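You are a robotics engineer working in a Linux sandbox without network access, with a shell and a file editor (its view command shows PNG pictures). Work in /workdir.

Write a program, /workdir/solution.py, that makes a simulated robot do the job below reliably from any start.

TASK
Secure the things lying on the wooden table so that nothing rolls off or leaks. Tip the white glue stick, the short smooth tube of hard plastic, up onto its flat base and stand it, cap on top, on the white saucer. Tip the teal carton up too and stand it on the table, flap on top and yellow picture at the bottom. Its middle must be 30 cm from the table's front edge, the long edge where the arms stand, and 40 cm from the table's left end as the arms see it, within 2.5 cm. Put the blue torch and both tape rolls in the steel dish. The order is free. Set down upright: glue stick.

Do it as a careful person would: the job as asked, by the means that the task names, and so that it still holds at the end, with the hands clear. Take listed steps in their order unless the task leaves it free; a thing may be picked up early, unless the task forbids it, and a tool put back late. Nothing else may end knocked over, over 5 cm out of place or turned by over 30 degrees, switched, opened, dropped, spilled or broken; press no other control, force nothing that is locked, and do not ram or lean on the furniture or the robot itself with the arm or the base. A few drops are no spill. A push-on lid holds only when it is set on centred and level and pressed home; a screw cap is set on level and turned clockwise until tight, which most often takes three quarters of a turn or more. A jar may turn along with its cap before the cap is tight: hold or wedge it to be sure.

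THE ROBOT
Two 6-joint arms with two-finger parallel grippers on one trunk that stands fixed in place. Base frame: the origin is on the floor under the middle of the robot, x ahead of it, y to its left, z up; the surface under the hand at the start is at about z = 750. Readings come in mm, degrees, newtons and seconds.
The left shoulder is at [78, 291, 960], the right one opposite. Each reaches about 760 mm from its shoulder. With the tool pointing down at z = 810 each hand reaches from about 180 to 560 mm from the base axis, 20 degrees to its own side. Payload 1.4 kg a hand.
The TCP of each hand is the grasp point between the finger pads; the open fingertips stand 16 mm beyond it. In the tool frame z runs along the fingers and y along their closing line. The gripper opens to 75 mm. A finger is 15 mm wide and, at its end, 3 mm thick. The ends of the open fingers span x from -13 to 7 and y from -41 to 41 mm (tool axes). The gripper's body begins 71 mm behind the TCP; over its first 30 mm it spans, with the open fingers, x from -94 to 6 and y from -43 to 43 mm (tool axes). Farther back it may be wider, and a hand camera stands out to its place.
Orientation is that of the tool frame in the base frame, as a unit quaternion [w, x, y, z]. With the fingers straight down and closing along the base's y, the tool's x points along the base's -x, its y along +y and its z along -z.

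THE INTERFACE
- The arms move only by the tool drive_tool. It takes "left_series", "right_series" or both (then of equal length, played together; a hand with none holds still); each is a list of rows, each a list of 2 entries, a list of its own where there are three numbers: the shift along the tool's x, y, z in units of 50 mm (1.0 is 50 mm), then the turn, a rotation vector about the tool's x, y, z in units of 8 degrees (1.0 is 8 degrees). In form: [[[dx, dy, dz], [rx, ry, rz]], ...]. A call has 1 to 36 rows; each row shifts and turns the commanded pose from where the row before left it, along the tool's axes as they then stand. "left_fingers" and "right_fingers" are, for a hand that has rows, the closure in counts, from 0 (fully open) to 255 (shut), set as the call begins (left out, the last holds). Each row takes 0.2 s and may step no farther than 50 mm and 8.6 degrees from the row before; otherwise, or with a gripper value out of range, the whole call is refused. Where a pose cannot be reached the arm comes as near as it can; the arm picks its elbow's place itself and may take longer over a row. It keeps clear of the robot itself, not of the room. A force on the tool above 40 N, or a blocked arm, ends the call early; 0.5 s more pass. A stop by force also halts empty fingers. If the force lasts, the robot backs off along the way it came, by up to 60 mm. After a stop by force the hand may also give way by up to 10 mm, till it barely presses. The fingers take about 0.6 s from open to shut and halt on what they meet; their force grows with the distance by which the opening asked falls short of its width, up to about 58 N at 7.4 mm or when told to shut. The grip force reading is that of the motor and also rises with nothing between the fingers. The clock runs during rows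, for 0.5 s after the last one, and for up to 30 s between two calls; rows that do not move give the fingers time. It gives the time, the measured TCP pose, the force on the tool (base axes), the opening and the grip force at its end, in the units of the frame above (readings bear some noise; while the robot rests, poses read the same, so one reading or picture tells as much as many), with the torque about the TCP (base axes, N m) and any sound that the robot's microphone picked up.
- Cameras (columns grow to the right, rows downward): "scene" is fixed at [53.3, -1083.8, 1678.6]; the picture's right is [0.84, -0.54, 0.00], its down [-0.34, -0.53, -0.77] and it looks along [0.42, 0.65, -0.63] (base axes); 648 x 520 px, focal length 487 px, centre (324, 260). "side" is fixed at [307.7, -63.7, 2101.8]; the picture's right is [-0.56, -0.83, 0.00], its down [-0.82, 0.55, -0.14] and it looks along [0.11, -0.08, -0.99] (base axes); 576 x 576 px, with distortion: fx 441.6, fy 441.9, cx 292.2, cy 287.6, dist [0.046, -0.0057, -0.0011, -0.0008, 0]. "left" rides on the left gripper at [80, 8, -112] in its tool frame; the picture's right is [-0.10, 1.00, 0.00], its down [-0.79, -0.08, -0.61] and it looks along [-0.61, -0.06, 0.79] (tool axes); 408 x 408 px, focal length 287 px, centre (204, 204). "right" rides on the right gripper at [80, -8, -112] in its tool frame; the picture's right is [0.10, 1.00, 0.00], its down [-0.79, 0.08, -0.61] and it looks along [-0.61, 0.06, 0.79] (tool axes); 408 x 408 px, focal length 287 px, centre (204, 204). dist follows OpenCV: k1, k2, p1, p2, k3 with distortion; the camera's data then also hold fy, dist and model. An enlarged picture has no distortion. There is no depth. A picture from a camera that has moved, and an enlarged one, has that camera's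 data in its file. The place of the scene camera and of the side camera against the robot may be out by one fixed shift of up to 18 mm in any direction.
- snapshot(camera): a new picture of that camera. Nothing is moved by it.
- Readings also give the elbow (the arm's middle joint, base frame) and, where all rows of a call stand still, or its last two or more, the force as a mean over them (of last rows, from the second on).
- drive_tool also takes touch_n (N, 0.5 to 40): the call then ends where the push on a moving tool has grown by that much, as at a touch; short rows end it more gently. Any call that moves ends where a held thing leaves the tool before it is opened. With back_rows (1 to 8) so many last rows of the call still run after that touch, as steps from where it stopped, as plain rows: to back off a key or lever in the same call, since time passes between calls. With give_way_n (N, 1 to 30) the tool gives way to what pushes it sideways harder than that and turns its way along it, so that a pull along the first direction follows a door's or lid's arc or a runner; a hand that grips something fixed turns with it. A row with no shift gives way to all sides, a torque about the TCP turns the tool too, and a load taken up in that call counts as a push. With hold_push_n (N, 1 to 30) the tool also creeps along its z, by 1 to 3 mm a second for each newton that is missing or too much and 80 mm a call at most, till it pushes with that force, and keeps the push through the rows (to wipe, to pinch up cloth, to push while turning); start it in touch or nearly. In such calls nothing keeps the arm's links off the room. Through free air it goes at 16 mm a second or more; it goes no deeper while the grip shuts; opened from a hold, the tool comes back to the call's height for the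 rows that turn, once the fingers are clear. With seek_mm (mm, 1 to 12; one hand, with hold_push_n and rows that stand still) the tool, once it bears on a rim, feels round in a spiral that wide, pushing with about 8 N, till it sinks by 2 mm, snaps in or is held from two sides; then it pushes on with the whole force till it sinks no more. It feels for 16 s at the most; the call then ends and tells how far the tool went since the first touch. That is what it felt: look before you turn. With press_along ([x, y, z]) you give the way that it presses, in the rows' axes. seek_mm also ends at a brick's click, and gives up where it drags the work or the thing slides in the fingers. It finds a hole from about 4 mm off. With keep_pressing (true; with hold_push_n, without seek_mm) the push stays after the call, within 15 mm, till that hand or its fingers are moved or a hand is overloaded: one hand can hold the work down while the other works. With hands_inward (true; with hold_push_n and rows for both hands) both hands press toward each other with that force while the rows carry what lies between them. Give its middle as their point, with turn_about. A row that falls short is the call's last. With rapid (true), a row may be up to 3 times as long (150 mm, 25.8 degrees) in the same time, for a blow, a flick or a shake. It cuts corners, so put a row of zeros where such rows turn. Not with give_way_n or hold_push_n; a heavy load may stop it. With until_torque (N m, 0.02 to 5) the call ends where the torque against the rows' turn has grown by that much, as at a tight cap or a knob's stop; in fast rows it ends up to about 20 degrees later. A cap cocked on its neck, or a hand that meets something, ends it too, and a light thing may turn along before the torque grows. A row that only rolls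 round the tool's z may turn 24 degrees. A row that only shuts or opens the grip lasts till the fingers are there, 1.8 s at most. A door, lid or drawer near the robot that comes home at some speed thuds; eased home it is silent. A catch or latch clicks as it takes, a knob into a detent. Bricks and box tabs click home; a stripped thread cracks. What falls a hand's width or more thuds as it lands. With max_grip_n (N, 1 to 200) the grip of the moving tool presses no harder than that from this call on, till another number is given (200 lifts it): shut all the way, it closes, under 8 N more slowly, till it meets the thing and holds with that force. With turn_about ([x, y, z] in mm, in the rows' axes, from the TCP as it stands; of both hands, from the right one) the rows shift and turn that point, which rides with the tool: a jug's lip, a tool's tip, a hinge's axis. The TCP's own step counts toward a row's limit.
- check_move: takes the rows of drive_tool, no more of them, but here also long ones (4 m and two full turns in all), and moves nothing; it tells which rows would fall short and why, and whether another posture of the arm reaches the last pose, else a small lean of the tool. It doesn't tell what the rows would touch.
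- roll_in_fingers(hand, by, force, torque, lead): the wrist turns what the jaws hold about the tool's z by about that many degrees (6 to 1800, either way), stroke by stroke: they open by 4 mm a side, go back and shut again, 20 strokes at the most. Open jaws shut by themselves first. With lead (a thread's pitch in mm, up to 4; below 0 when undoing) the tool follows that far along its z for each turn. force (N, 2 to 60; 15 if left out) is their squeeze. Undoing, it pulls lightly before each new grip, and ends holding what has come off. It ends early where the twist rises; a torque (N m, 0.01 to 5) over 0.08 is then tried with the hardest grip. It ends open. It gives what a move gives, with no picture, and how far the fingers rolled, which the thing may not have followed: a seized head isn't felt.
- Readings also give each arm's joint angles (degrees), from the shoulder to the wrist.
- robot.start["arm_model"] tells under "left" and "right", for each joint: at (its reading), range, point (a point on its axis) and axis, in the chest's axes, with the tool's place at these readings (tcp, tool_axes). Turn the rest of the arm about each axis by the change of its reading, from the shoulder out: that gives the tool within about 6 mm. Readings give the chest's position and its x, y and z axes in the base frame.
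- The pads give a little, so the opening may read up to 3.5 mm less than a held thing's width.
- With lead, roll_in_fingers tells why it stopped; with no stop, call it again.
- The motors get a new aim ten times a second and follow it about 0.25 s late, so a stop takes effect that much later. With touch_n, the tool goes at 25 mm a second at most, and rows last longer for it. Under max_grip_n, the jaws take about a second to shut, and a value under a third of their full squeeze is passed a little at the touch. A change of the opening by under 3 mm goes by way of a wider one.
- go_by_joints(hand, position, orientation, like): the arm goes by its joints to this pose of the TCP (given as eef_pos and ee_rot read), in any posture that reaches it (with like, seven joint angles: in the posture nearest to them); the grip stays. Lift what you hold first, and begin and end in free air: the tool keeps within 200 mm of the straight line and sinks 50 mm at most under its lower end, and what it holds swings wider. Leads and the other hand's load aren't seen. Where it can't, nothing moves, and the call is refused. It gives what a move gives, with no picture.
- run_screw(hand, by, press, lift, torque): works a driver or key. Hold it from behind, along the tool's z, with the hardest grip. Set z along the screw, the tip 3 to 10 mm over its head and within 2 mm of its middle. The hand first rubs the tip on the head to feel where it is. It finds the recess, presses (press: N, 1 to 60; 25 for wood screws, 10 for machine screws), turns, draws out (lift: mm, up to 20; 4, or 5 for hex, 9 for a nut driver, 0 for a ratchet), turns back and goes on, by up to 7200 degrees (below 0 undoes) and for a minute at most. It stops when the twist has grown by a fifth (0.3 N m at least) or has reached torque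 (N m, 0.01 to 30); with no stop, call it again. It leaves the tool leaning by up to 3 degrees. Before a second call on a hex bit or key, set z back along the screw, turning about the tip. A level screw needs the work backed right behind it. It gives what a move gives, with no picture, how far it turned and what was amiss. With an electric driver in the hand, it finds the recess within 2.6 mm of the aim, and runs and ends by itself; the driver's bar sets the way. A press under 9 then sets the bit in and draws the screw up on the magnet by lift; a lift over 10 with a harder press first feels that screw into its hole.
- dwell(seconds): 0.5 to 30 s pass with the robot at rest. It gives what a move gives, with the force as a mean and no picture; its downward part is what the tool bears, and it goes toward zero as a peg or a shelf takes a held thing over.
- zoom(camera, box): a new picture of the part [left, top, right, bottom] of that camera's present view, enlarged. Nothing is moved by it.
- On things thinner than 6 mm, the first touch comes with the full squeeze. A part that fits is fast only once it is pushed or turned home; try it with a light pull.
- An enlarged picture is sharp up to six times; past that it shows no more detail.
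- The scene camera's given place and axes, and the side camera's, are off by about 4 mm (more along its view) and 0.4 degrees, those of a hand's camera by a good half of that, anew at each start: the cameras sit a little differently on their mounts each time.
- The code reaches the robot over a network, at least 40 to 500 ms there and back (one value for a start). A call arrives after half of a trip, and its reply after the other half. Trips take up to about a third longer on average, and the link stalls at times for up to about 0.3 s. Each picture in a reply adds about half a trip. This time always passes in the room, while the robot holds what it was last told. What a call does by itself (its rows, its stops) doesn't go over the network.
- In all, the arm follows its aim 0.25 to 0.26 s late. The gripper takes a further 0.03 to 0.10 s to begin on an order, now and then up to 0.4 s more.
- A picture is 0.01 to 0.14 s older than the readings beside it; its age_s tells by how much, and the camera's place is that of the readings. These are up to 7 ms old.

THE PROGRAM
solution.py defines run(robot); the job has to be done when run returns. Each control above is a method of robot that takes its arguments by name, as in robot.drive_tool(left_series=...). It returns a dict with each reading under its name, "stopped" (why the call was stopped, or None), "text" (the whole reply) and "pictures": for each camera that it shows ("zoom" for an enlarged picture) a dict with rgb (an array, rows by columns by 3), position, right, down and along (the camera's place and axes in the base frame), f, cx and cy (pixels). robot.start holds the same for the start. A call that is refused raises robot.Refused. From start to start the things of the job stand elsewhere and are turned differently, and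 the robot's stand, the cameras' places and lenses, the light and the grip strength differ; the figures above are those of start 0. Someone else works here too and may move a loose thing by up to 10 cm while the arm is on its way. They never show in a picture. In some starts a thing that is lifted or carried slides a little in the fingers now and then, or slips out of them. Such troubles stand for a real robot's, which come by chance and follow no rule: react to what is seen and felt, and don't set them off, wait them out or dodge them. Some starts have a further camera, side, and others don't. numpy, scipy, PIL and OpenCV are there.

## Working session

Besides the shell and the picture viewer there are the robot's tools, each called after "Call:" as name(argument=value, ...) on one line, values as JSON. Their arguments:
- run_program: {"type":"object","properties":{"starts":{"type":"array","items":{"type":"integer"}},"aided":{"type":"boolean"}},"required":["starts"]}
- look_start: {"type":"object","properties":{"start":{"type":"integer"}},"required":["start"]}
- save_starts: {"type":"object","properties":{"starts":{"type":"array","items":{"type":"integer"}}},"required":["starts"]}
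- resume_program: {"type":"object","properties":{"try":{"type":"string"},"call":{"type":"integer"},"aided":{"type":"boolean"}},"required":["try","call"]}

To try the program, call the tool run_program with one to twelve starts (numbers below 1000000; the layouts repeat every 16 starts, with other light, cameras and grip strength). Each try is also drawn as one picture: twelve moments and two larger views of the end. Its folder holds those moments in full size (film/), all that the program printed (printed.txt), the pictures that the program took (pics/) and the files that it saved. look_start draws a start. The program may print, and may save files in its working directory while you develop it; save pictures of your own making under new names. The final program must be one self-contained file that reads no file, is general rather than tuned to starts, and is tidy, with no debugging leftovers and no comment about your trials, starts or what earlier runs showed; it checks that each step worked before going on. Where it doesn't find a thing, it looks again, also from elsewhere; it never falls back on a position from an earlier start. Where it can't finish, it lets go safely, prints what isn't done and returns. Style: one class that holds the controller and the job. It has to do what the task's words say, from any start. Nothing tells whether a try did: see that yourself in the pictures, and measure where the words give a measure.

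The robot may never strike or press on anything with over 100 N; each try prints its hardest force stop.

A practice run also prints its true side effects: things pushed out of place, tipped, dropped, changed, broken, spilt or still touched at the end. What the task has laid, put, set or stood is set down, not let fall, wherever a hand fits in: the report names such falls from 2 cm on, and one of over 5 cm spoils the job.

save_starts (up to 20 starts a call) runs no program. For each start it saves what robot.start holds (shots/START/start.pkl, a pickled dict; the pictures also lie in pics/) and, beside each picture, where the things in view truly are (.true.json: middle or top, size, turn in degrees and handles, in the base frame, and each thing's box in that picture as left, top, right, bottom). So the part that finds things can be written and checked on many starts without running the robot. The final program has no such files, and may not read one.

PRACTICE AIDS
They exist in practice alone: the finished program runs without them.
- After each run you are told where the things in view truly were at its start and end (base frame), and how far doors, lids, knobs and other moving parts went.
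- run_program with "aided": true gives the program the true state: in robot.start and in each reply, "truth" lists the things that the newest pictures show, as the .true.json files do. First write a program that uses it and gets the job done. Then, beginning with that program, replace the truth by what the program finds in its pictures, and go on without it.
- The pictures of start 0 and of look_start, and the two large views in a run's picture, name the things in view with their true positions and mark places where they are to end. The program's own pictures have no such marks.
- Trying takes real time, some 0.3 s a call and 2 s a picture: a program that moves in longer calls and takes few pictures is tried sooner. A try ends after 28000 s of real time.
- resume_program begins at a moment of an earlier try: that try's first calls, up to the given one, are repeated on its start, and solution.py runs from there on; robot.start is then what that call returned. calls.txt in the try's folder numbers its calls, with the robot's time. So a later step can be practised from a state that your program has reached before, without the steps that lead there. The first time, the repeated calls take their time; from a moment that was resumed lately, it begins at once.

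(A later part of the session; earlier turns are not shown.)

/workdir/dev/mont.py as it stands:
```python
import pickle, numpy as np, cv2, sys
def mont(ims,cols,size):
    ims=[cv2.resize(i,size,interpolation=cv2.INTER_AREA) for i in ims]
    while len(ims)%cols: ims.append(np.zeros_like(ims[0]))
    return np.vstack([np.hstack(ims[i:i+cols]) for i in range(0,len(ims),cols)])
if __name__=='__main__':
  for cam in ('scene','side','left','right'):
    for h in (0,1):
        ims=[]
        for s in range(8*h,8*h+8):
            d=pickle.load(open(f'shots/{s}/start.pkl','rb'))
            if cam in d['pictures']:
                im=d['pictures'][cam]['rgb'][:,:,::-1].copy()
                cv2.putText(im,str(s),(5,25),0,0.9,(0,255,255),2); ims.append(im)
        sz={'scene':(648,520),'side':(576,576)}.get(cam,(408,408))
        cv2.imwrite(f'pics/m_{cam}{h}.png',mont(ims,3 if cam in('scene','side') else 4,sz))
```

```bash
cd /workdir; for s in 160 162; do echo "== $s"; grep -n -A14 "propped" runs/040_start$s/dbg.txt | cut -c1-170 | head -22; done; echo == 164; grep "torch\|saucer" runs/040_start164/dbg.txt | cut -c1-150 | head -24; echo == 163; tail -14 runs/040_start163/dbg.txt | cut -c1-150; echo == 172; grep "torch" runs/040_start172/dbg.txt | cut -c1-150 | head -18; echo == 174; grep "torch" runs/040_start174/dbg.txt | cut -c1-150 | head -18; cat dev/m.py
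```

```text
== 160
47:[77 t=186 cpu=11] propped [ 459.4 -220.4  791.4] [-0.89, -0.13, 0.44] 0.88 1.6s
48-[77 t=186 cpu=11] RECOVER
49-[77 t=186 cpu=11]   fingers 88.9 -> 74.9 0.1
50-[77 t=186 cpu=11]   fingers 75.0 -> 74.9 0.1
51-[81 t=186 cpu=12]   confirm scene dish [ 373.  -236.4  750. ] d [-0.2  0.1] 0.5 0.87
52-[81 t=186 cpu=12]   confirm scene saucer [579.3 164.  750. ] d [ 0. -0.] 0.0 1.0
53-[81 t=186 cpu=12]   confirm scene carton [405.    6.7 771. ] d [ 0.  -0.2] 0.1 0.97
54-[81 t=186 cpu=12]   confirm scene torch [ 459.8 -220.3  791.4] d [0.4 0.1] -0.2 0.89
55-[81 t=186 cpu=12]   confirm scene glue stick [313.3 126.4 760. ] d [-0.  0.] -0.1 1.0
56-[81 t=186 cpu=12]   confirm scene tape roll [286.3 -10.7 762.5] d [0. 0.] 0.0 1.0
57-[81 t=186 cpu=12]   confirm scene tape roll [267.6 -86.5 762.5] d [0.  0.1] 0.0 0.99
58-[81 t=186 cpu=12] overview lost []
59-[81 t=186 cpu=13] tape  r goal v1.42 lean 15>15 [ 356. -270.  766.]
60-[81 t=186 cpu=13]   fingers 75.0 -> 74.9 0.1
61-[83 t=202 cpu=13]   travel right [ 51.2  25.4 107.6  38.   75.7 -56.3] miss [ 0.  -0.1  0.4 -0.2  0.   0.4]
== 162
50:[82 t=201 cpu=12] propped [458.8 -45.7 793.4] [-0.88, 0.07, 0.47] 0.85 1.6s
51-[82 t=201 cpu=12] RECOVER
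52-[82 t=201 cpu=12]   fingers 89.0 -> 75.0 0.1
53-[82 t=201 cpu=12]   fingers 75.0 -> 75.0 0.1
54-[86 t=201 cpu=13]   confirm scene dish [ 426.7 -312.6  750. ] d [0.1 0.2] 0.7 0.92
55-[86 t=201 cpu=13]   confirm scene saucer [579.  174.4 750. ] d [ 0. -0.] 0.0 1.0
56-[86 t=201 cpu=13]   confirm scene carton [395.  -52.2 771. ] d [-1.2 -0.1] 1.3 0.59
57-[86 t=201 cpu=14]   search scene carton [435.6 -33.  771. ] 0.66
58-[86 t=201 cpu=14]   confirm scene torch [459.  -46.8 793.4] d [ 0.2 -1.1] 1.0 0.85
59-[86 t=201 cpu=14]   confirm scene glue stick [305.4  67.9 760. ] d [-0.1  0. ] 0.2 0.99
60-[86 t=201 cpu=14]   confirm scene tape roll [ 278.8 -189.1  762.5] d [-0. -0.] 0.0 1.0
61-[86 t=201 cpu=14]   confirm scene tape roll [303.6 -30.7 762.5] d [-0.  0.] 0.0 1.0
62-[86 t=201 cpu=14] overview lost []
63-[86 t=201 cpu=15] tape  r goal v1.44 lean 0>0 [ 391. -301.  766.]
64-[86 t=201 cpu=15]   fingers 75.0 -> 75.0 0.1
== 164
[41 t=98 cpu=6]   search scene saucer [528.  204.8 750. ] 1.0
[41 t=98 cpu=7]   search scene torch [394.4 365.9 767. ] 0.76
[44 t=113 cpu=9]   confirm left torch [394.3 367.8 767. ] d [-0.1  1.8] 0.3 0.97
[68 t=148 cpu=9]   confirm scene saucer [527.8 204.8 750. ] d [-0.2  0. ] 0.0 0.39
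[68 t=148 cpu=9]   search scene saucer [ 662.7 -279.1  750. ] 0.39
[68 t=148 cpu=9]   search scene torch [516.7 221.7 772. ] 0.9
[68 t=148 cpu=10] overview lost ['saucer']
[71 t=159 cpu=10]   confirm left saucer [525.6 209.8 750. ] d [-2.3  5. ] 0.0 0.69
[71 t=159 cpu=10]   search left saucer [525.6 210.1 750. ] 0.69
[111 t=232 cpu=13]   confirm scene saucer [527.8 204.8 750. ] d [ 2.2 -5. ] 0.0 0.38
[111 t=232 cpu=13]   search scene saucer [386.  -78.6 750. ] 0.47
[111 t=232 cpu=13]   confirm scene torch [516.7 221.6 772. ] d [ 0.  -0.1] -0.1 0.9
[111 t=232 cpu=13] overview lost ['saucer']
[114 t=242 cpu=13]   confirm left saucer [526.8 209.9 750. ] d [1.2 0.1] 0.0 0.68
[114 t=242 cpu=13]   search left saucer [526.9 209.9 750. ] 0.68
[159 t=324 cpu=16]   confirm scene saucer [527.8 204.8 750. ] d [ 0.9 -5.1] 0.0 0.39
[159 t=324 cpu=16]   search scene saucer [ 439.7 -100.1  750. ] 0.48
[159 t=324 cpu=16]   confirm scene torch [516.7 221.7 772. ] d [-0.  -0.1] -0.1 0.89
[159 t=324 cpu=16] overview lost ['saucer']
[162 t=334 cpu=16]   confirm left saucer [526.9 210.6 750. ] d [0.  0.7] 0.0 0.68
[162 t=334 cpu=17]   search left saucer [526.9 210.5 750. ] 0.67
[196 t=390 cpu=18]   confirm scene saucer [527.7 205.  750. ] d [ 0.9 -5.6] 0.0 0.26
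[196 t=390 cpu=18]   search scene saucer [439.7 -99.6 750. ] 0.49
[196 t=390 cpu=18]   confirm scene torch [516.5 222.1 772. ] d [-0.2  0.4] 0.6 0.85
== 163
[61 t=150 cpu=8]   straight [ 397.3 -231.8  871.2] miss [-3.1  5.4 -5.6] F [ 0.5 -1.2 -3. ] w 75.0
[62 t=156 cpu=8]   travel left [-10.  -5. 100.  80.  90.   0.] miss [ 0.1 -0.8  0.1 -0.4  0.2 -0.1]
[68 t=162 cpu=9]   confirm scene dish [ 369. -198.  750.] d [-0.   0.1] -0.1 0.93
[68 t=162 cpu=9]   confirm scene saucer [578.4 166.3 750. ] d [-0.1  0. ] 0.0 1.0
[68 t=162 cpu=9]   confirm scene carton [439.1  54.2 771. ] d [0.1 0.3] 0.4 0.96
[68 t=162 cpu=9]   search scene torch [ 365.3 -189.1  771. ] 0.35
[68 t=162 cpu=9]   confirm scene glue stick [348.4 173.9 760. ] d [-0.  -0.3] 0.0 0.8
[68 t=162 cpu=9]   confirm scene tape roll [381.  111.4 762.5] d [0.  0.1] 0.0 0.94
[68 t=162 cpu=9]   confirm scene tape roll [309.6 -32.6 762.5] d [ 0.1 -0. ] 0.0 0.76
[68 t=162 cpu=9] overview lost ['torch']
[70 t=173 cpu=9]   travel right [13.2 18.9 93.8 63.8 89.5 12.2] miss [ 0.2  0.1 -0.   0.  -0.1  0.5]
[71 t=173 cpu=9]   learn right True [ 0.2 -0.4  0.2] left [ 0.3 -1.5 -0.2]
[71 t=173 cpu=9]   search right torch [ 387.4 -212.   771. ] 0.73
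[72 t=177 cpu=10]   travel right [-10.  -5. 100.  80.  90.   0.] miss [ 0.5 -0.4  0.3  0.3  0.2  0.2]
== 172
[41 t=94 cpu=6]   search scene torch [356.6 211.6 767. ] 0.9
[44 t=110 cpu=8]   confirm right torch [360.8 211.5 767. ] d [ 4.1 -0.1] -0.2 0.96
[67 t=144 cpu=8]   search scene torch [293.1 170.  767. ] 0.57
[67 t=144 cpu=8] overview lost ['torch']
[70 t=153 cpu=9]   search left torch [292.9 137.8 767. ] 0.91
[111 t=221 cpu=11]   confirm scene torch [291.5 137.3 767. ] d [-1.4 -0.6] 0.9 0.48
[111 t=221 cpu=11]   search scene torch [292.9 169.9 767. ] 0.57
[111 t=221 cpu=12] overview lost ['torch']
[114 t=230 cpu=12]   confirm left torch [293.7 135.9 767. ] d [ 0.8 -1.9] 1.1 0.92
[157 t=305 cpu=14]   confirm scene torch [290.8 137.8 767. ] d [-2.9  1.8] -1.1 0.44
[157 t=305 cpu=14]   search scene torch [292.8 169.8 767. ] 0.58
[193 t=367 cpu=16]   confirm scene torch [292.9 169.9 767. ] d [0.1 0.1] 0.1 0.58
[193 t=367 cpu=16]   search scene torch [292.9 169.9 767. ] 0.58
[204 t=388 cpu=21]   confirm scene torch [285.  180.2 767. ] d [-7.7 10.4] 8.4 0.13
[204 t=388 cpu=22]   search scene torch [293.7 229.4 767. ] 0.88
[238 t=443 cpu=25]   confirm scene torch [293.6 229.1 767. ] d [-0.1 -0.3] 0.3 0.91
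[273 t=504 cpu=27]   confirm scene torch [293.6 229.1 767. ] d [-0.  -0.3] 0.2 0.91
[281 t=519 cpu=31] torch l stop v-0.11 lean 2>2 [346. 199. 767.]
== 174
[41 t=92 cpu=6]   search scene torch [347.6 348.3 767. ] 0.73
[44 t=106 cpu=8]   confirm left torch [347.1 340.8 767. ] d [-0.5 -7.6] 0.1 0.91
[68 t=144 cpu=9]   search scene torch [369.9  75.6 767. ] 0.4
[68 t=144 cpu=9] overview lost ['torch', 'tape roll']
[71 t=153 cpu=9]   search left torch [375.6  55.9 767. ] 0.8
[94 t=200 cpu=14]   confirm scene torch [363.   62.8 767. ] d [-12.6   6.8] -11.1 0.4
[94 t=200 cpu=14]   search scene torch [378.1  81.5 767. ] 0.49
[94 t=200 cpu=14] overview lost ['torch', 'tape roll']
[97 t=210 cpu=14]   confirm left torch [373.7  50.8 767. ] d [-1.9 -5.1] -0.1 0.9
[152 t=298 cpu=19]   confirm scene torch [374.2  50.6 767. ] d [ 0.5 -0.1] -0.4 0.0
[152 t=298 cpu=19]   search scene torch [ 381.9 -149.5  767. ] 0.66
[152 t=298 cpu=19] torch r goal v1.35 lean 3>3 [ 383. -214.  771.]
[155 t=307 cpu=20]   confirm right torch [ 384.2 -155.5  767. ] d [ 2.2 -6. ] -10.5 0.17
[163 t=316 cpu=22]   search scene torch [ 385.7 -139.2  767. ] 0.7
[163 t=316 cpu=22] torch r goal v1.20 lean 19>3 [ 363. -227.  771.]
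[167 t=328 cpu=22]   confirm scene torch [ 367.4 -201.   797.3] d [-7.  -9.7] 0.3 0.8
[195 t=366 cpu=23]   confirm right torch [ 372.4 -230.1  771. ] d [ 3.  -1.7] -2.0 0.8
[202 t=375 cpu=23]   search scene torch None 0.0
import sys,glob,cv2; sys.path.insert(0,'/workdir/dev')
from mont import mont
import numpy as np
r,s=sys.argv[1].split(':')
d=f'/workdir/runs/{int(r):03d}_start{s}'
fs=sorted(glob.glob(d+'/d*.jpg'))
if len(sys.argv)>2: fs=[f for f in fs if str(int(f.split('/')[-1][1:].split('_')[0])) in sys.argv[2:]]
else: fs=[f for f in fs if 'scene' not in f]
ims=[cv2.imread(f) for f in fs]
for i,f in zip(ims,fs): cv2.putText(i,f.split('/')[-1][1:].split('_')[0],(4,36),0,.6,(255,255,255),2)
n=len(ims); cols=min(n,8 if n>24 else 6 if n>12 else 4 if n>4 else 2); sz=min(1900//cols,900 if n<3 else 470)
cv2.imwrite('/workdir/pics/t.png',mont(ims,cols,(sz,sz)))
```

```bash
cd /workdir/dev; wc -l src/*.py; cat build.sh; ls; ls ../runs | tail -20
```

```text
   92 src/00_head.py
  154 src/10_geo.py
  127 src/20_motion.py
   97 src/30_pictures.py
  188 src/40_calib.py
  305 src/50_things.py
  254 src/60_plan.py
  323 src/70_job.py
 1540 total
#!/bin/bash
# usage: build.sh [experiment file]; without one, the plain solution
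cd /workdir/dev; cat src/*.py > core.py
if [ -n "$1" ]; then (cat core.py; echo; echo "import sys; sys.path.insert(0,'/workdir/dev')"; cat $1) > ../solution.py; else cp core.py ../solution.py; fi
__pycache__
a.txt
audit.py
b.txt
bound.pkl
build.sh
cal_10_16.pkl
cal_10_17.pkl
cal_10_18.pkl
cal_10_19.pkl
collect_body.py
core.py
core10.py
core11.py
core12.py
core14.py
core15.py
core16.py
core17.py
core19.py
core20.py
core21.py
core23.py
core33.py
core33_keep.py
core34.py
core35.py
dbg.py
dbg5.py
dbgcls.py
dbgf.py
dbgs.py
dump.py
e.py
e1.py
e2.py
e3.py
e4.py
ed.py
exp1.py
exp2.py
exp3.py
exp4.py
expA.py
expB.py
expP.py
expR.py
feas.py
kin.py
m.py
mkset.py
mont.py
mp.py
pnp.py
rec.py
sights37.pkl
sights5.pkl
src
src_before_e4
src_v1
st.py
t1.py
t10.py
t11.py
t12.py
t13.py
t14.py
t15.py
t16.py
t17.py
t18.py
t19.py
t2.py
t20.py
t21.py
t22.py
t23.py
t24.py
t25.py
t26.py
t27.py
t28.py
t3.py
t30.py
t31.py
t32.py
t33.py
t34.py
t35.py
t36.py
t37.py
t38.py
t39.py
t4.py
t40.py
t41.py
t42.py
t43.py
t44.py
t45.py
t46.py
t47.py
t48.py
t49.py
t5.py
t50.py
t51.py
t52.py
t53.py
t54.py
t55.py
t56.py
t57.py
t58.py
t6.py
t60.py
t61.py
t62.py
t63.py
t64.py
t7.py
t70.py
t71.py
t72.py
t73.py
t74.py
t75.py
t76.py
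t8.py
t80.py
t81.py
t82.py
t83.py
t84.py
t85.py
t9.py
truepose.py
viz.py
036_start745690
037_start178919
037_start289020
037_start390127
037_start471236
037_start856707
037_start967813
038_start471236
039_start160
039_start162
039_start163
039_start164
039_start172
039_start174
040_start160
040_start162
040_start163
040_start164
040_start172
040_start174
```

```bash
cd /workdir/dev; cat src/00_head.py src/10_geo.py src/20_motion.py
```

```text
"""Stand up the glue stick and the carton, and put the torch and the tape rolls in the dish.

The arms and the scene camera are first calibrated against each other on the grain of the table.
Then each thing is found by its outline, moved along a planned route, and looked at again.
Lengths are in mm and angles in degrees.  A pose is a 4 x 4 matrix in the base frame.
"""
from contextlib import suppress
from itertools import product
from types import SimpleNamespace

import cv2
import numpy as np
from scipy.optimize import least_squares
from scipy.spatial.transform import Rotation

X, Y, Z = np.eye(3)
BALL = np.array([step / np.linalg.norm(step) for step in product((-1, 0, 1), repeat=3) if any(step)])
TABLE, TABLE_THICKNESS = 750.0, 14.0
CARTON_FROM_FRONT, CARTON_FROM_LEFT = 300.0, 400.0

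# The arms: link lengths, each hand camera's place and axes in the tool frame, and the joints' friction.
SIDES = {"left": 1, "right": -1}
SHOULDER = np.array([60.0, 300.0, 960.0])
UPPER_ARM, FOREARM, ELBOW_KINK = 264.0, 252.24, 13.76
WRIST, HAND, HAND_OFFSET = 74.0, 166.3, 44.0
CAMERA_AT, CAMERA_RIGHT, CAMERA_ALONG = (79.6, 7.7, -111.3), (-0.0974, 0.9952, 0.0), (-0.6091, -0.0596, 0.7909)
FINGERTIPS = np.array([[6.3, -39, 16], [6.3, 39, 16]])
OPENING = 75.0
FRICTION = np.array([0.2, 0.6, 0.35, 0.28, 0.33, 0.28])
STAND_FRONT, STAND_TOP, SHOULDER_RADIUS = 159.0, 854.0, 57.0
PARKED = np.array([-100.0, -25.0, 80.0, 80.0, 90.0, 0.0])
READY = np.array([-10.0, -5.0, 100.0, 80.0, 90.0, 0.0])

# A finger's flaring shape from its tip to its root: z, the least x and the thickness, in the tool frame.
FINGER = ((16, -6, 3), (8, -13, 4), (0, -20, 6), (-10, -27, 10), (-20, -36, 14), (-31, -47, 18), (-41, -60, 22),
          (-47, -75, 24), (-52, -92, 28))

# An arm's errors are the zeros of its joints, and a shift and a turn each of its shoulder and of its camera.
USUAL_ERRORS = np.array([0, 0.75, 0, 0, 0, 0] + [0, 0, 0, 0, -1.1, 0] + [0] * 6)
ERRORS_SPREAD = np.array([1, 1, 1, 4, 4, 4] + [15, 15, 15, 0.3, 0.4, 0.1] + [2.5] * 3 + [0.25] * 3)

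# Where the left hand looks from to calibrate itself (x, y, z, lean, heading); the right one mirrors it.
LOOKOUTS = ((380, 200, 930, 0, 0), (450, 240, 910, 0, -85), (400, 70, 910, 0, 35),
            (510, 60, 920, 28, -45), (500, 130, 910, 18, 55), (370, 150, 900, -12, -25))

# The part of the table's plane that is mapped: least x, least y, depth, width.
MAP = (150.0, -560.0, 660, 1040)

# The gaps that are told apart between the hand and a thing, and how high a thing is lifted.
GAPS, LIFT = (1, 4, 8, 14), 52.0

# The most moves to try in all, and the most for one thing that only prepare another move.
MOST_MOVES, MOST_DETOURS = 22, 4

# The least match with a picture for a thing to count as seen, and as surely seen.
SEEN, SURE = 0.5, 0.72

# The things, each with its z along its axis, towards the cap, flap or head.
#   rings: z and the two half widths of the outer shape; power: 2 for a round section, more for a square one
#   hollow: half widths and height over the table, from the rim in to the floor
#   colours: what its outline is filled with, the telling one first; bands: from z, to z, colour, least share
#   rests: turn about z, tilt of z from the vertical and height of the middle, for each way it can rest
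#   repeat: the turn about z after which it is gripped the same; grips: where along z
#   lowest: the fingertips' least height over what it rests on; squeeze: in N
#   yellow: the z below which it looks like the wood; least: the match that a new find needs
SHAPES = {
    "glue stick": dict(rings=[(-40.8, 10, 10), (40.8, 10, 10)], colours=("pale", "grey"),
                       bands=[(-38, 38, "pale", 0.8)],
                       rests=[(0, 90, 10), (0, 0, 40.8)], repeat=15, grips=(6, -2), lowest=2, squeeze=20, least=0.77),
    "carton": dict(rings=[(-71, 29, 21), (71, 29, 21)], power=60, colours=("teal", "grey", "cool"),
                   bands=[(48, 68, "teal", 0.6), (18, 45, "cool", 0.6), (-40, -15, "cool", 0.5),
                          (71.01, 72, "teal", 0.4), (-72, -71.01, "unteal", 0.7)],
                   rests=[(90, 90, 21), (0, 90, 29), (0, 0, 71), (0, 180, 71)], repeat=90, grips=(0, 14, 30),
                   lowest=5, squeeze=25, yellow=-42, least=0.7),
    "torch": dict(rings=[(-65, 14, 14), (20, 15, 15), (35, 18, 18), (65, 18, 18)], colours=("blue", "teal", "dark"),
                  bands=[(15, 60, "blue", 0.6), (-48, -18, "dark", 0.7)],
                  rests=[(0, 88, 17)], repeat=90, grips=(-19, -26), lowest=7, squeeze=30, least=0.58),
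    "tape roll": dict(rings=[(-12.5, 16.5, 16.5), (-10, 17.7, 17.7), (10, 17.7, 17.7), (12.5, 16.5, 16.5)],
                      colours=("pink", "pale"),
                      bands=[(-11, 11, "pink", 0.85), (12.6, 13, "grey", 0.7), (-13, -12.6, "grey", 0.7)],
                      rests=[(0, 0, 12.5), (0, 90, 18)], repeat=15, grips=(0,), lowest=11, squeeze=15, least=0.65),
    "dish": dict(rings=[(35, 92, 54.5), (38, 91, 53.5)], power=2.3, colours=("grey", "blue", "pink"),
                 bands=[(38.01, 39, "unwood", 0.9)], rests=[(0, 0, 0)], least=0.65,
                 hollow=[(92, 54.5, 39), (85, 49.5, 38), (73, 44.5, 4)]),
    "saucer": dict(rings=[(15.5, 60, 60), (17.5, 60, 60)], colours=("pale",), bands=[(17.51, 18, "pale", 0.9)],
                   rests=[(0, 0, 0)], least=0.7, hollow=[(60, 60, 18), (44, 44, 14), (34, 34, 5)]),
}

# The corners of a box round the torch's switch, which the fingers keep off, and where it shows if it is on top.
SWITCH = np.array(list(product((-22, 22), (-12, 12), (-8, 14))))
SWITCH_TOP = np.array(list(product([-17], range(-5, 6), range(-1, 8))))


class TableJob:
    """The controller of both arms and the job that they do."""

    class Trouble(Exception):
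        """A step didn't work."""

    class Thing:
        """One of the things of the job: its shape, where it was last seen, and what has been tried with it."""

        def __init__(self, name, power=2, hollow=None, yellow=-np.inf, **shape):
            vars(self).update(shape, name=name, power=power, hollow=hollow, yellow=yellow)
            self.pose = self.lost_at = None
            self.held, self.rolled, self.detours, self.hunts = False, False, 0, 0
            self.failed_grips, self.failed_goals = [], []

        def lose(self, where):
            self.pose, self.lost_at, self.held = None, where, False

    def __init__(self, robot):
        self.robot = robot
        self.reading = robot.start
        ranges = np.delete(robot.start["arm_model"]["left"]["range"], 2, axis=0)
        self.low, self.high = ranges.T
        self.aim = {side: self.read_pose(side) for side in SIDES}
        self.bias = {side: np.zeros(6) for side in SIDES}
        self.errors = {side: USUAL_ERRORS for side in SIDES}
        self.fingertips = {side: [] for side in SIDES}
        self.sights = []
        self.camera_error = np.zeros(6)
        self.wood = {}
        self.overview = self.grain = self.corner = self.clutter = None
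        self.things = [self.model(name) for name in ("dish", "saucer", "carton", "torch", "glue stick",
                                                     "tape roll", "tape roll")]
        self.dish, self.saucer, self.carton, self.torch, self.stick, *self.rolls = self.things

    # ---------------------------------------------------------------- geometry

    @staticmethod
    def pose(at=(0, 0, 0), turn=(0, 0, 0), axes=None):
        """Poses from places and either rotation vectors or matrices of axes."""
        if axes is None:
            turn = np.radians(turn)
            axes = Rotation.from_rotvec(turn.reshape(-1, 3)).as_matrix().reshape(turn.shape + (3,))
        at = np.asarray(at, float)
        out = np.zeros(np.broadcast_shapes(at.shape[:-1], axes.shape[:-2]) + (4, 4))
        out[..., :3, :3], out[..., :3, 3], out[..., 3, 3] = axes, at, 1
        return out

    @staticmethod
    def carry(pose, points):
        return points @ np.swapaxes(pose[..., :3, :3], -1, -2) + pose[..., None, :3, 3]

    @staticmethod
    def turn_of(pose):
        return np.degrees(Rotation.from_matrix(pose[..., :3, :3]).as_rotvec())

    def nudge(self, pose, step):
        """The pose shifted by step[:3] and turned about its own origin by step[3:], in base axes."""
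        return self.pose(pose[:3, 3] + step[..., :3], axes=self.pose(turn=step[..., 3:])[..., :3, :3] @ pose[:3, :3])

    # ---------------------------------------------------------------- the arms' model

    def forward(self, side, joints):
        """The tool's pose at these joint angles, and the middles of the shoulder, the elbow and the wrist's motors."""
        sign = SIDES[side]
        pan, lift, bend, pitch, swing, roll = np.moveaxis(np.radians(joints), -1, 0)[..., None]
        out = np.cos(pan) * X - sign * np.sin(pan) * Y
        across = np.cross(Z, out)
        upper, fore, down = (np.sin(a) * out + np.cos(a) * Z
                             for a in (lift, lift + bend - np.radians(ELBOW_KINK), lift + bend + pitch))
        shoulder = SHOULDER * [1, sign, 1] + 20 * out
        elbow = shoulder + UPPER_ARM * upper
        wrist = elbow + FOREARM * fore
        centre = wrist + WRIST * down
        z = np.sin(swing) * down - sign * np.cos(swing) * across
        inward = np.cross(across, down)
        x = np.cos(roll) * inward - sign * np.sin(roll) * np.cross(z, inward)
        tool = self.pose(centre + HAND * z + HAND_OFFSET * x, axes=np.stack([x, np.cross(z, x), z], -1))
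        return tool, np.stack([shoulder, elbow, wrist, centre, centre - 65 * inward], -2)

    def inverse(self, side, tool):
        """The joint angles for a pose of the tool, and by how much the arm is longer than needed."""
        sign = SIDES[side]
        x, z = tool[..., :3, 0], tool[..., :3, 2]
        centre = tool[..., :3, 3] - HAND * z - HAND_OFFSET * x - SHOULDER * [1, sign, 1]
        pan = np.arctan2(centre[..., 1], centre[..., 0])
        out = np.cos(pan)[..., None] * X + np.sin(pan)[..., None] * Y
        across = np.cross(Z, out)
        pitch = np.arctan2((z * out).sum(-1), z[..., 2])
        ahead = np.hypot(centre[..., 0], centre[..., 1]) - 20 - WRIST * np.sin(pitch)
        above = centre[..., 2] - WRIST * np.cos(pitch)
        span = np.hypot(ahead, above)
        lift = np.arctan2(ahead, above) - np.arccos(np.clip(
            (UPPER_ARM ** 2 + span ** 2 - FOREARM ** 2) / (2 * UPPER_ARM * span), -1, 1))
        bend = np.radians(ELBOW_KINK) + np.arccos(np.clip(
            (span ** 2 - UPPER_ARM ** 2 - FOREARM ** 2) / (2 * UPPER_ARM * FOREARM), -1, 1))
        inward = np.cos(pitch)[..., None] * out - np.sin(pitch)[..., None] * Z
        swing = np.arccos(np.clip(-sign * (z * across).sum(-1), -1, 1))
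        roll = -sign * np.arctan2((x * np.cross(z, inward)).sum(-1), (x * inward).sum(-1))
        pitch = (pitch - lift - bend + np.pi) % (2 * np.pi) - np.pi
        joints = np.degrees(np.stack([-sign * pan, lift, bend, pitch, swing, roll], -1))
        return joints, UPPER_ARM + FOREARM - span

    @staticmethod
    def sag(joints):
        """How far the wrist's joints give under the hand's weight."""
        slope, swing = np.radians(joints[..., 1:4].sum(-1, keepdims=True)), np.radians(joints[..., 4:5])
        return ((0.77 + 0.39 * np.sin(swing)) * np.sin(slope) * np.eye(6)[3]
                - 0.39 * np.cos(swing) * np.cos(slope) * np.eye(6)[4])

    def base(self, side, errors):
        """The shift and turn that take the arm from where it is built to be to where it is."""
        shoulder = SHOULDER * [1, SIDES[side], 1]
        return self.pose(shoulder + errors[6:9], errors[9:12]) @ self.pose(-shoulder)

    def tool_at(self, side, joints, errors=None):
        """Where the tool truly is when the joints read so."""
        errors = self.errors[side] if errors is None else errors
        return self.base(side, errors) @ self.forward(side, joints + errors[:6] + self.sag(joints))[0]

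    def links(self, side, joints):
        """Where the shoulder, the elbow and the wrist's motors truly are when the joints read so."""
        errors = self.errors[side]
        return self.carry(self.base(side, errors), self.forward(side, joints + errors[:6])[1])

    def joints_for(self, side, tool):
        """What the joints read when the tool truly is there, and their least distance from any limit."""
        errors = self.errors[side]
        joints, spare = self.inverse(side, np.linalg.inv(self.base(side, errors)) @ tool)
        read = joints - errors[:6] - self.sag(joints - errors[:6])
        room = np.minimum(np.minimum(joints, read) - self.low, self.high - np.maximum(joints, read)).min(-1)
        return read, np.minimum(room, spare / 2)

    def mount(self, side, errors=None):
        """The hand camera's pose in the tool frame."""
        errors = self.errors[side] if errors is None else errors
        mirror = np.array([1, SIDES[side], 1])
        right, along = CAMERA_RIGHT * mirror * SIDES[side], CAMERA_ALONG * mirror
        return self.nudge(self.camera_pose(CAMERA_AT * mirror, right, along), errors[12:])

    def camera_pose(self, position, right, along):
        u, _, v = np.linalg.svd(np.stack([right, np.cross(along, right), along], 1))
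        return self.pose(position, axes=u @ v)

    def read_pose(self, side):
        axes = Rotation.from_quat(np.roll(self.reading[side + "_ee_rot"], -1)).as_matrix()
        return self.pose(self.reading[side + "_eef_pos"], axes=axes)

    def joints(self, side):
        return self.inverse(side, self.read_pose(side))[0]

    def tool(self, side):
        return self.tool_at(side, self.joints(side))

    # ---------------------------------------------------------------- motion

    def ask(self, control, **arguments):
        """Call one of the robot's controls; a refusal is a trouble like any other."""
        try:
            return control(**arguments)
        except self.robot.Refused as refusal:
            raise self.Trouble(f"a call was refused: {refusal}") from None

    def send(self, side, poses, **options):
        """Command one row for each of these poses."""
        steps = np.linalg.inv(np.concatenate([self.aim[side][None], poses[:-1]])) @ poses
        rows = np.stack([steps[:, :3, 3] / 50, self.turn_of(steps) / 8], 1).tolist()
        self.reading = self.ask(self.robot.drive_tool, **{side + "_series": rows}, **options)
        self.aim[side] = poses[-1]
        if self.reading["stopped"] or "out of reach" in self.reading["text"]:
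            self.aim[side], self.bias[side] = self.read_pose(side), np.zeros(6)
            raise self.Trouble(f"the {side} arm stopped: {self.reading['stopped'] or 'out of reach'}")

    def follow(self, side, corners, stride=32.0):
        """Go through these joint angles at an even pace, leading each joint by its friction."""
        corners = np.vstack([self.joints(side), corners])
        share = np.linspace(0, len(corners) - 1, 30 * len(corners))
        fine = np.stack([np.interp(share, np.arange(len(corners)), column) for column in corners.T], 1)
        poses = self.forward(side, fine)[0]
        steps = np.linalg.inv(poses[:-1]) @ poses[1:]
        cost = np.maximum(np.linalg.norm(steps[:, :3, 3], axis=1) / stride,
                          np.linalg.norm(self.turn_of(steps), axis=1) / min(5.5, stride / 4))
        cost = np.r_[0, np.cumsum(cost + 1e-9)]
        count = int(cost[-1]) + 3
        pace = np.minimum(1, np.minimum(np.arange(1, count + 1), np.arange(count, 0, -1)) / 2)
        marks = np.cumsum(pace) / pace.sum() * cost[-1]
        path = np.stack([np.interp(marks, cost, column) for column in fine.T], 1)
        way = np.clip(np.diff(path, axis=0, prepend=corners[:1]) / (0.12 * pace / min(pace.sum(), 4))[:, None], -1, 1)
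        path = path + self.bias[side] + FRICTION * way
        gap = self.inverse(side, self.aim[side])[0] - path[0]
        lead_in = path[0] + gap * np.linspace(1, 0, int(abs(gap).sum() / 4) + 2)[1:-1, None]
        poses = self.forward(side, np.clip(np.vstack([lead_in, path]), self.low + 0.2, self.high - 0.2))[0]
        for first in range(0, len(poses), 36):
            self.send(side, poses[first:first + 36])

    def straight(self, side, target):
        """Take the tool along a straight line to a pose."""
        start = self.tool(side)
        step = np.r_[(target - start)[:3, 3], self.turn_of(target @ np.linalg.inv(start))]
        self.follow(side, self.joints_for(side, self.nudge(start, np.linspace(0, step, 7)[1:]))[0], 14)

    def settle(self, side, target, tolerance=2.0):
        """Work off what friction and load have left between the tool and its target; returns what remains."""
        wanted, miss = self.joints_for(side, target)[0], np.inf
        for attempt in range(5):
            tool = self.tool(side)
            before, miss = miss, np.linalg.norm((target - tool)[:3, 3])
            skew = np.linalg.norm(self.turn_of(target @ np.linalg.inv(tool)))
            if miss > max(12, 0.85 * before) or np.linalg.norm(self.reading[side + "_ft_force"]) > 26:
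                raise self.Trouble(f"something is in the way of the {side} arm")
            if attempt == 4 or max(miss, 1.5 * skew) < tolerance:
                return miss
            self.bias[side] = np.clip(self.bias[side] + 0.6 * (wanted - self.joints(side)), -2, 2)
            self.follow(side, wanted)

    def close_in(self, side, target, way, start, end):
        """Settle at a gap before a pose, then close in step by step to another gap, or until the hand is held up.

        Returns the gap that is left then, or None if nothing was in the way.
        """
        def go(gap):
            self.straight(side, self.pose(gap * way) @ target)
            return way @ (self.tool(side) - target)[:3, 3]

        go(start)
        self.settle(side, self.pose(start * way) @ target)
        asked, left, stall = start, way @ (self.tool(side) - target)[:3, 3], 0
        while left > end + 2 and asked > end - 20:
            # The steps get shorter as the pose comes near, the more so if it is to be passed.
            step = 4 if stall else np.clip(0.5 * left if end else min(0.45 * left + 5, left), 4, 15)
            asked -= step
            before, left = left, go(asked)
            stall = 0 if before - left > 0.6 * step else stall + step - (before - left)
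            # Friction holds the hand up too for a while, so the farther from the pose, the clearer the sign has to be.
            if stall > (5 if way @ self.reading[side + "_ft_force"] > 6.5 else np.interp(left, (3, 8), (4.5, 11))):
                return left
        return None

    def set_fingers(self, side, opening, squeeze=200):
        """Open or shut the fingers with the arm at rest."""
        if min(opening, self.reading[side + "_width"] + 2) < OPENING:
            counts = int(round(255 * (1 - min(opening / OPENING, 1))))
            self.send(side, np.array([self.aim[side]] * 3), **{side + "_fingers": counts}, max_grip_n=squeeze)

    def jump(self, side, joints):
        """Go by the joints through free air; this also makes the commanded pose known exactly."""
        target = self.forward(side, joints)[0]
        with suppress(self.robot.Refused):
            self.reading = self.robot.go_by_joints(
                hand=side, position=target[:3, 3].tolist(), like=np.insert(joints, 2, 0).tolist(),
                orientation=np.roll(Rotation.from_matrix(target[:3, :3]).as_quat(), 1).tolist())
            self.aim[side], self.bias[side] = self.read_pose(side) if self.reading["stopped"] else target, np.zeros(6)

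    def travel(self, side, joints, heights, load=None):
        """Go to these joint angles on the lowest arch that keeps the arm and its load clear."""
        if self.joints(side)[0] < READY[0] - 45:
            self.follow(side, READY)
        start, share = self.joints(side), np.r_[np.arange(1, 32) / 32, 0.985, 0.996, 1][:, None]
        arch = np.sqrt(np.abs(np.sin(np.pi * share)))
        points = self.hand_points(self.reading[side + "_width"])
        points = points if load is None else np.r_[points, load]
        ways = []
        for rise, draw_in in product((0, 3, 6, 9, 13, 18, 25, 35), (0, 0.7)):
            path = start + (joints - start) * share ** 2 * (3 - 2 * share) + rise * arch * [0, -1, draw_in, 0, 0, 0]
            path = np.clip(path, self.low + 1.5, self.high - 1.5)
            room = self.room(side, path[:-1], points, heights, sink=10 * arch[:-1])
            ways.append((room.min() + 0.2 * room.mean() - 0.02 * rise, room.min(), path))
        _, room, path = max(ways, key=lambda way: way[0])
        if room < min(self.room(side, start[None], points, heights)[0] - 4, -1):
            raise self.Trouble(f"the {side} arm finds no clear way")
        self.follow(side, path, 32 if load is None else 24)
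        if np.linalg.norm((self.tool(side) - self.tool_at(side, joints))[:3, 3]) > 25:
            raise self.Trouble(f"the {side} arm is held up on its way")

    def park(self, side):
        """Take an arm up and out of the scene camera's view."""
        if abs(self.joints(side) - PARKED).max() > 5:
            self.travel(side, READY, self.heights())
            self.jump(side, READY)
            self.follow(side, PARKED)
```

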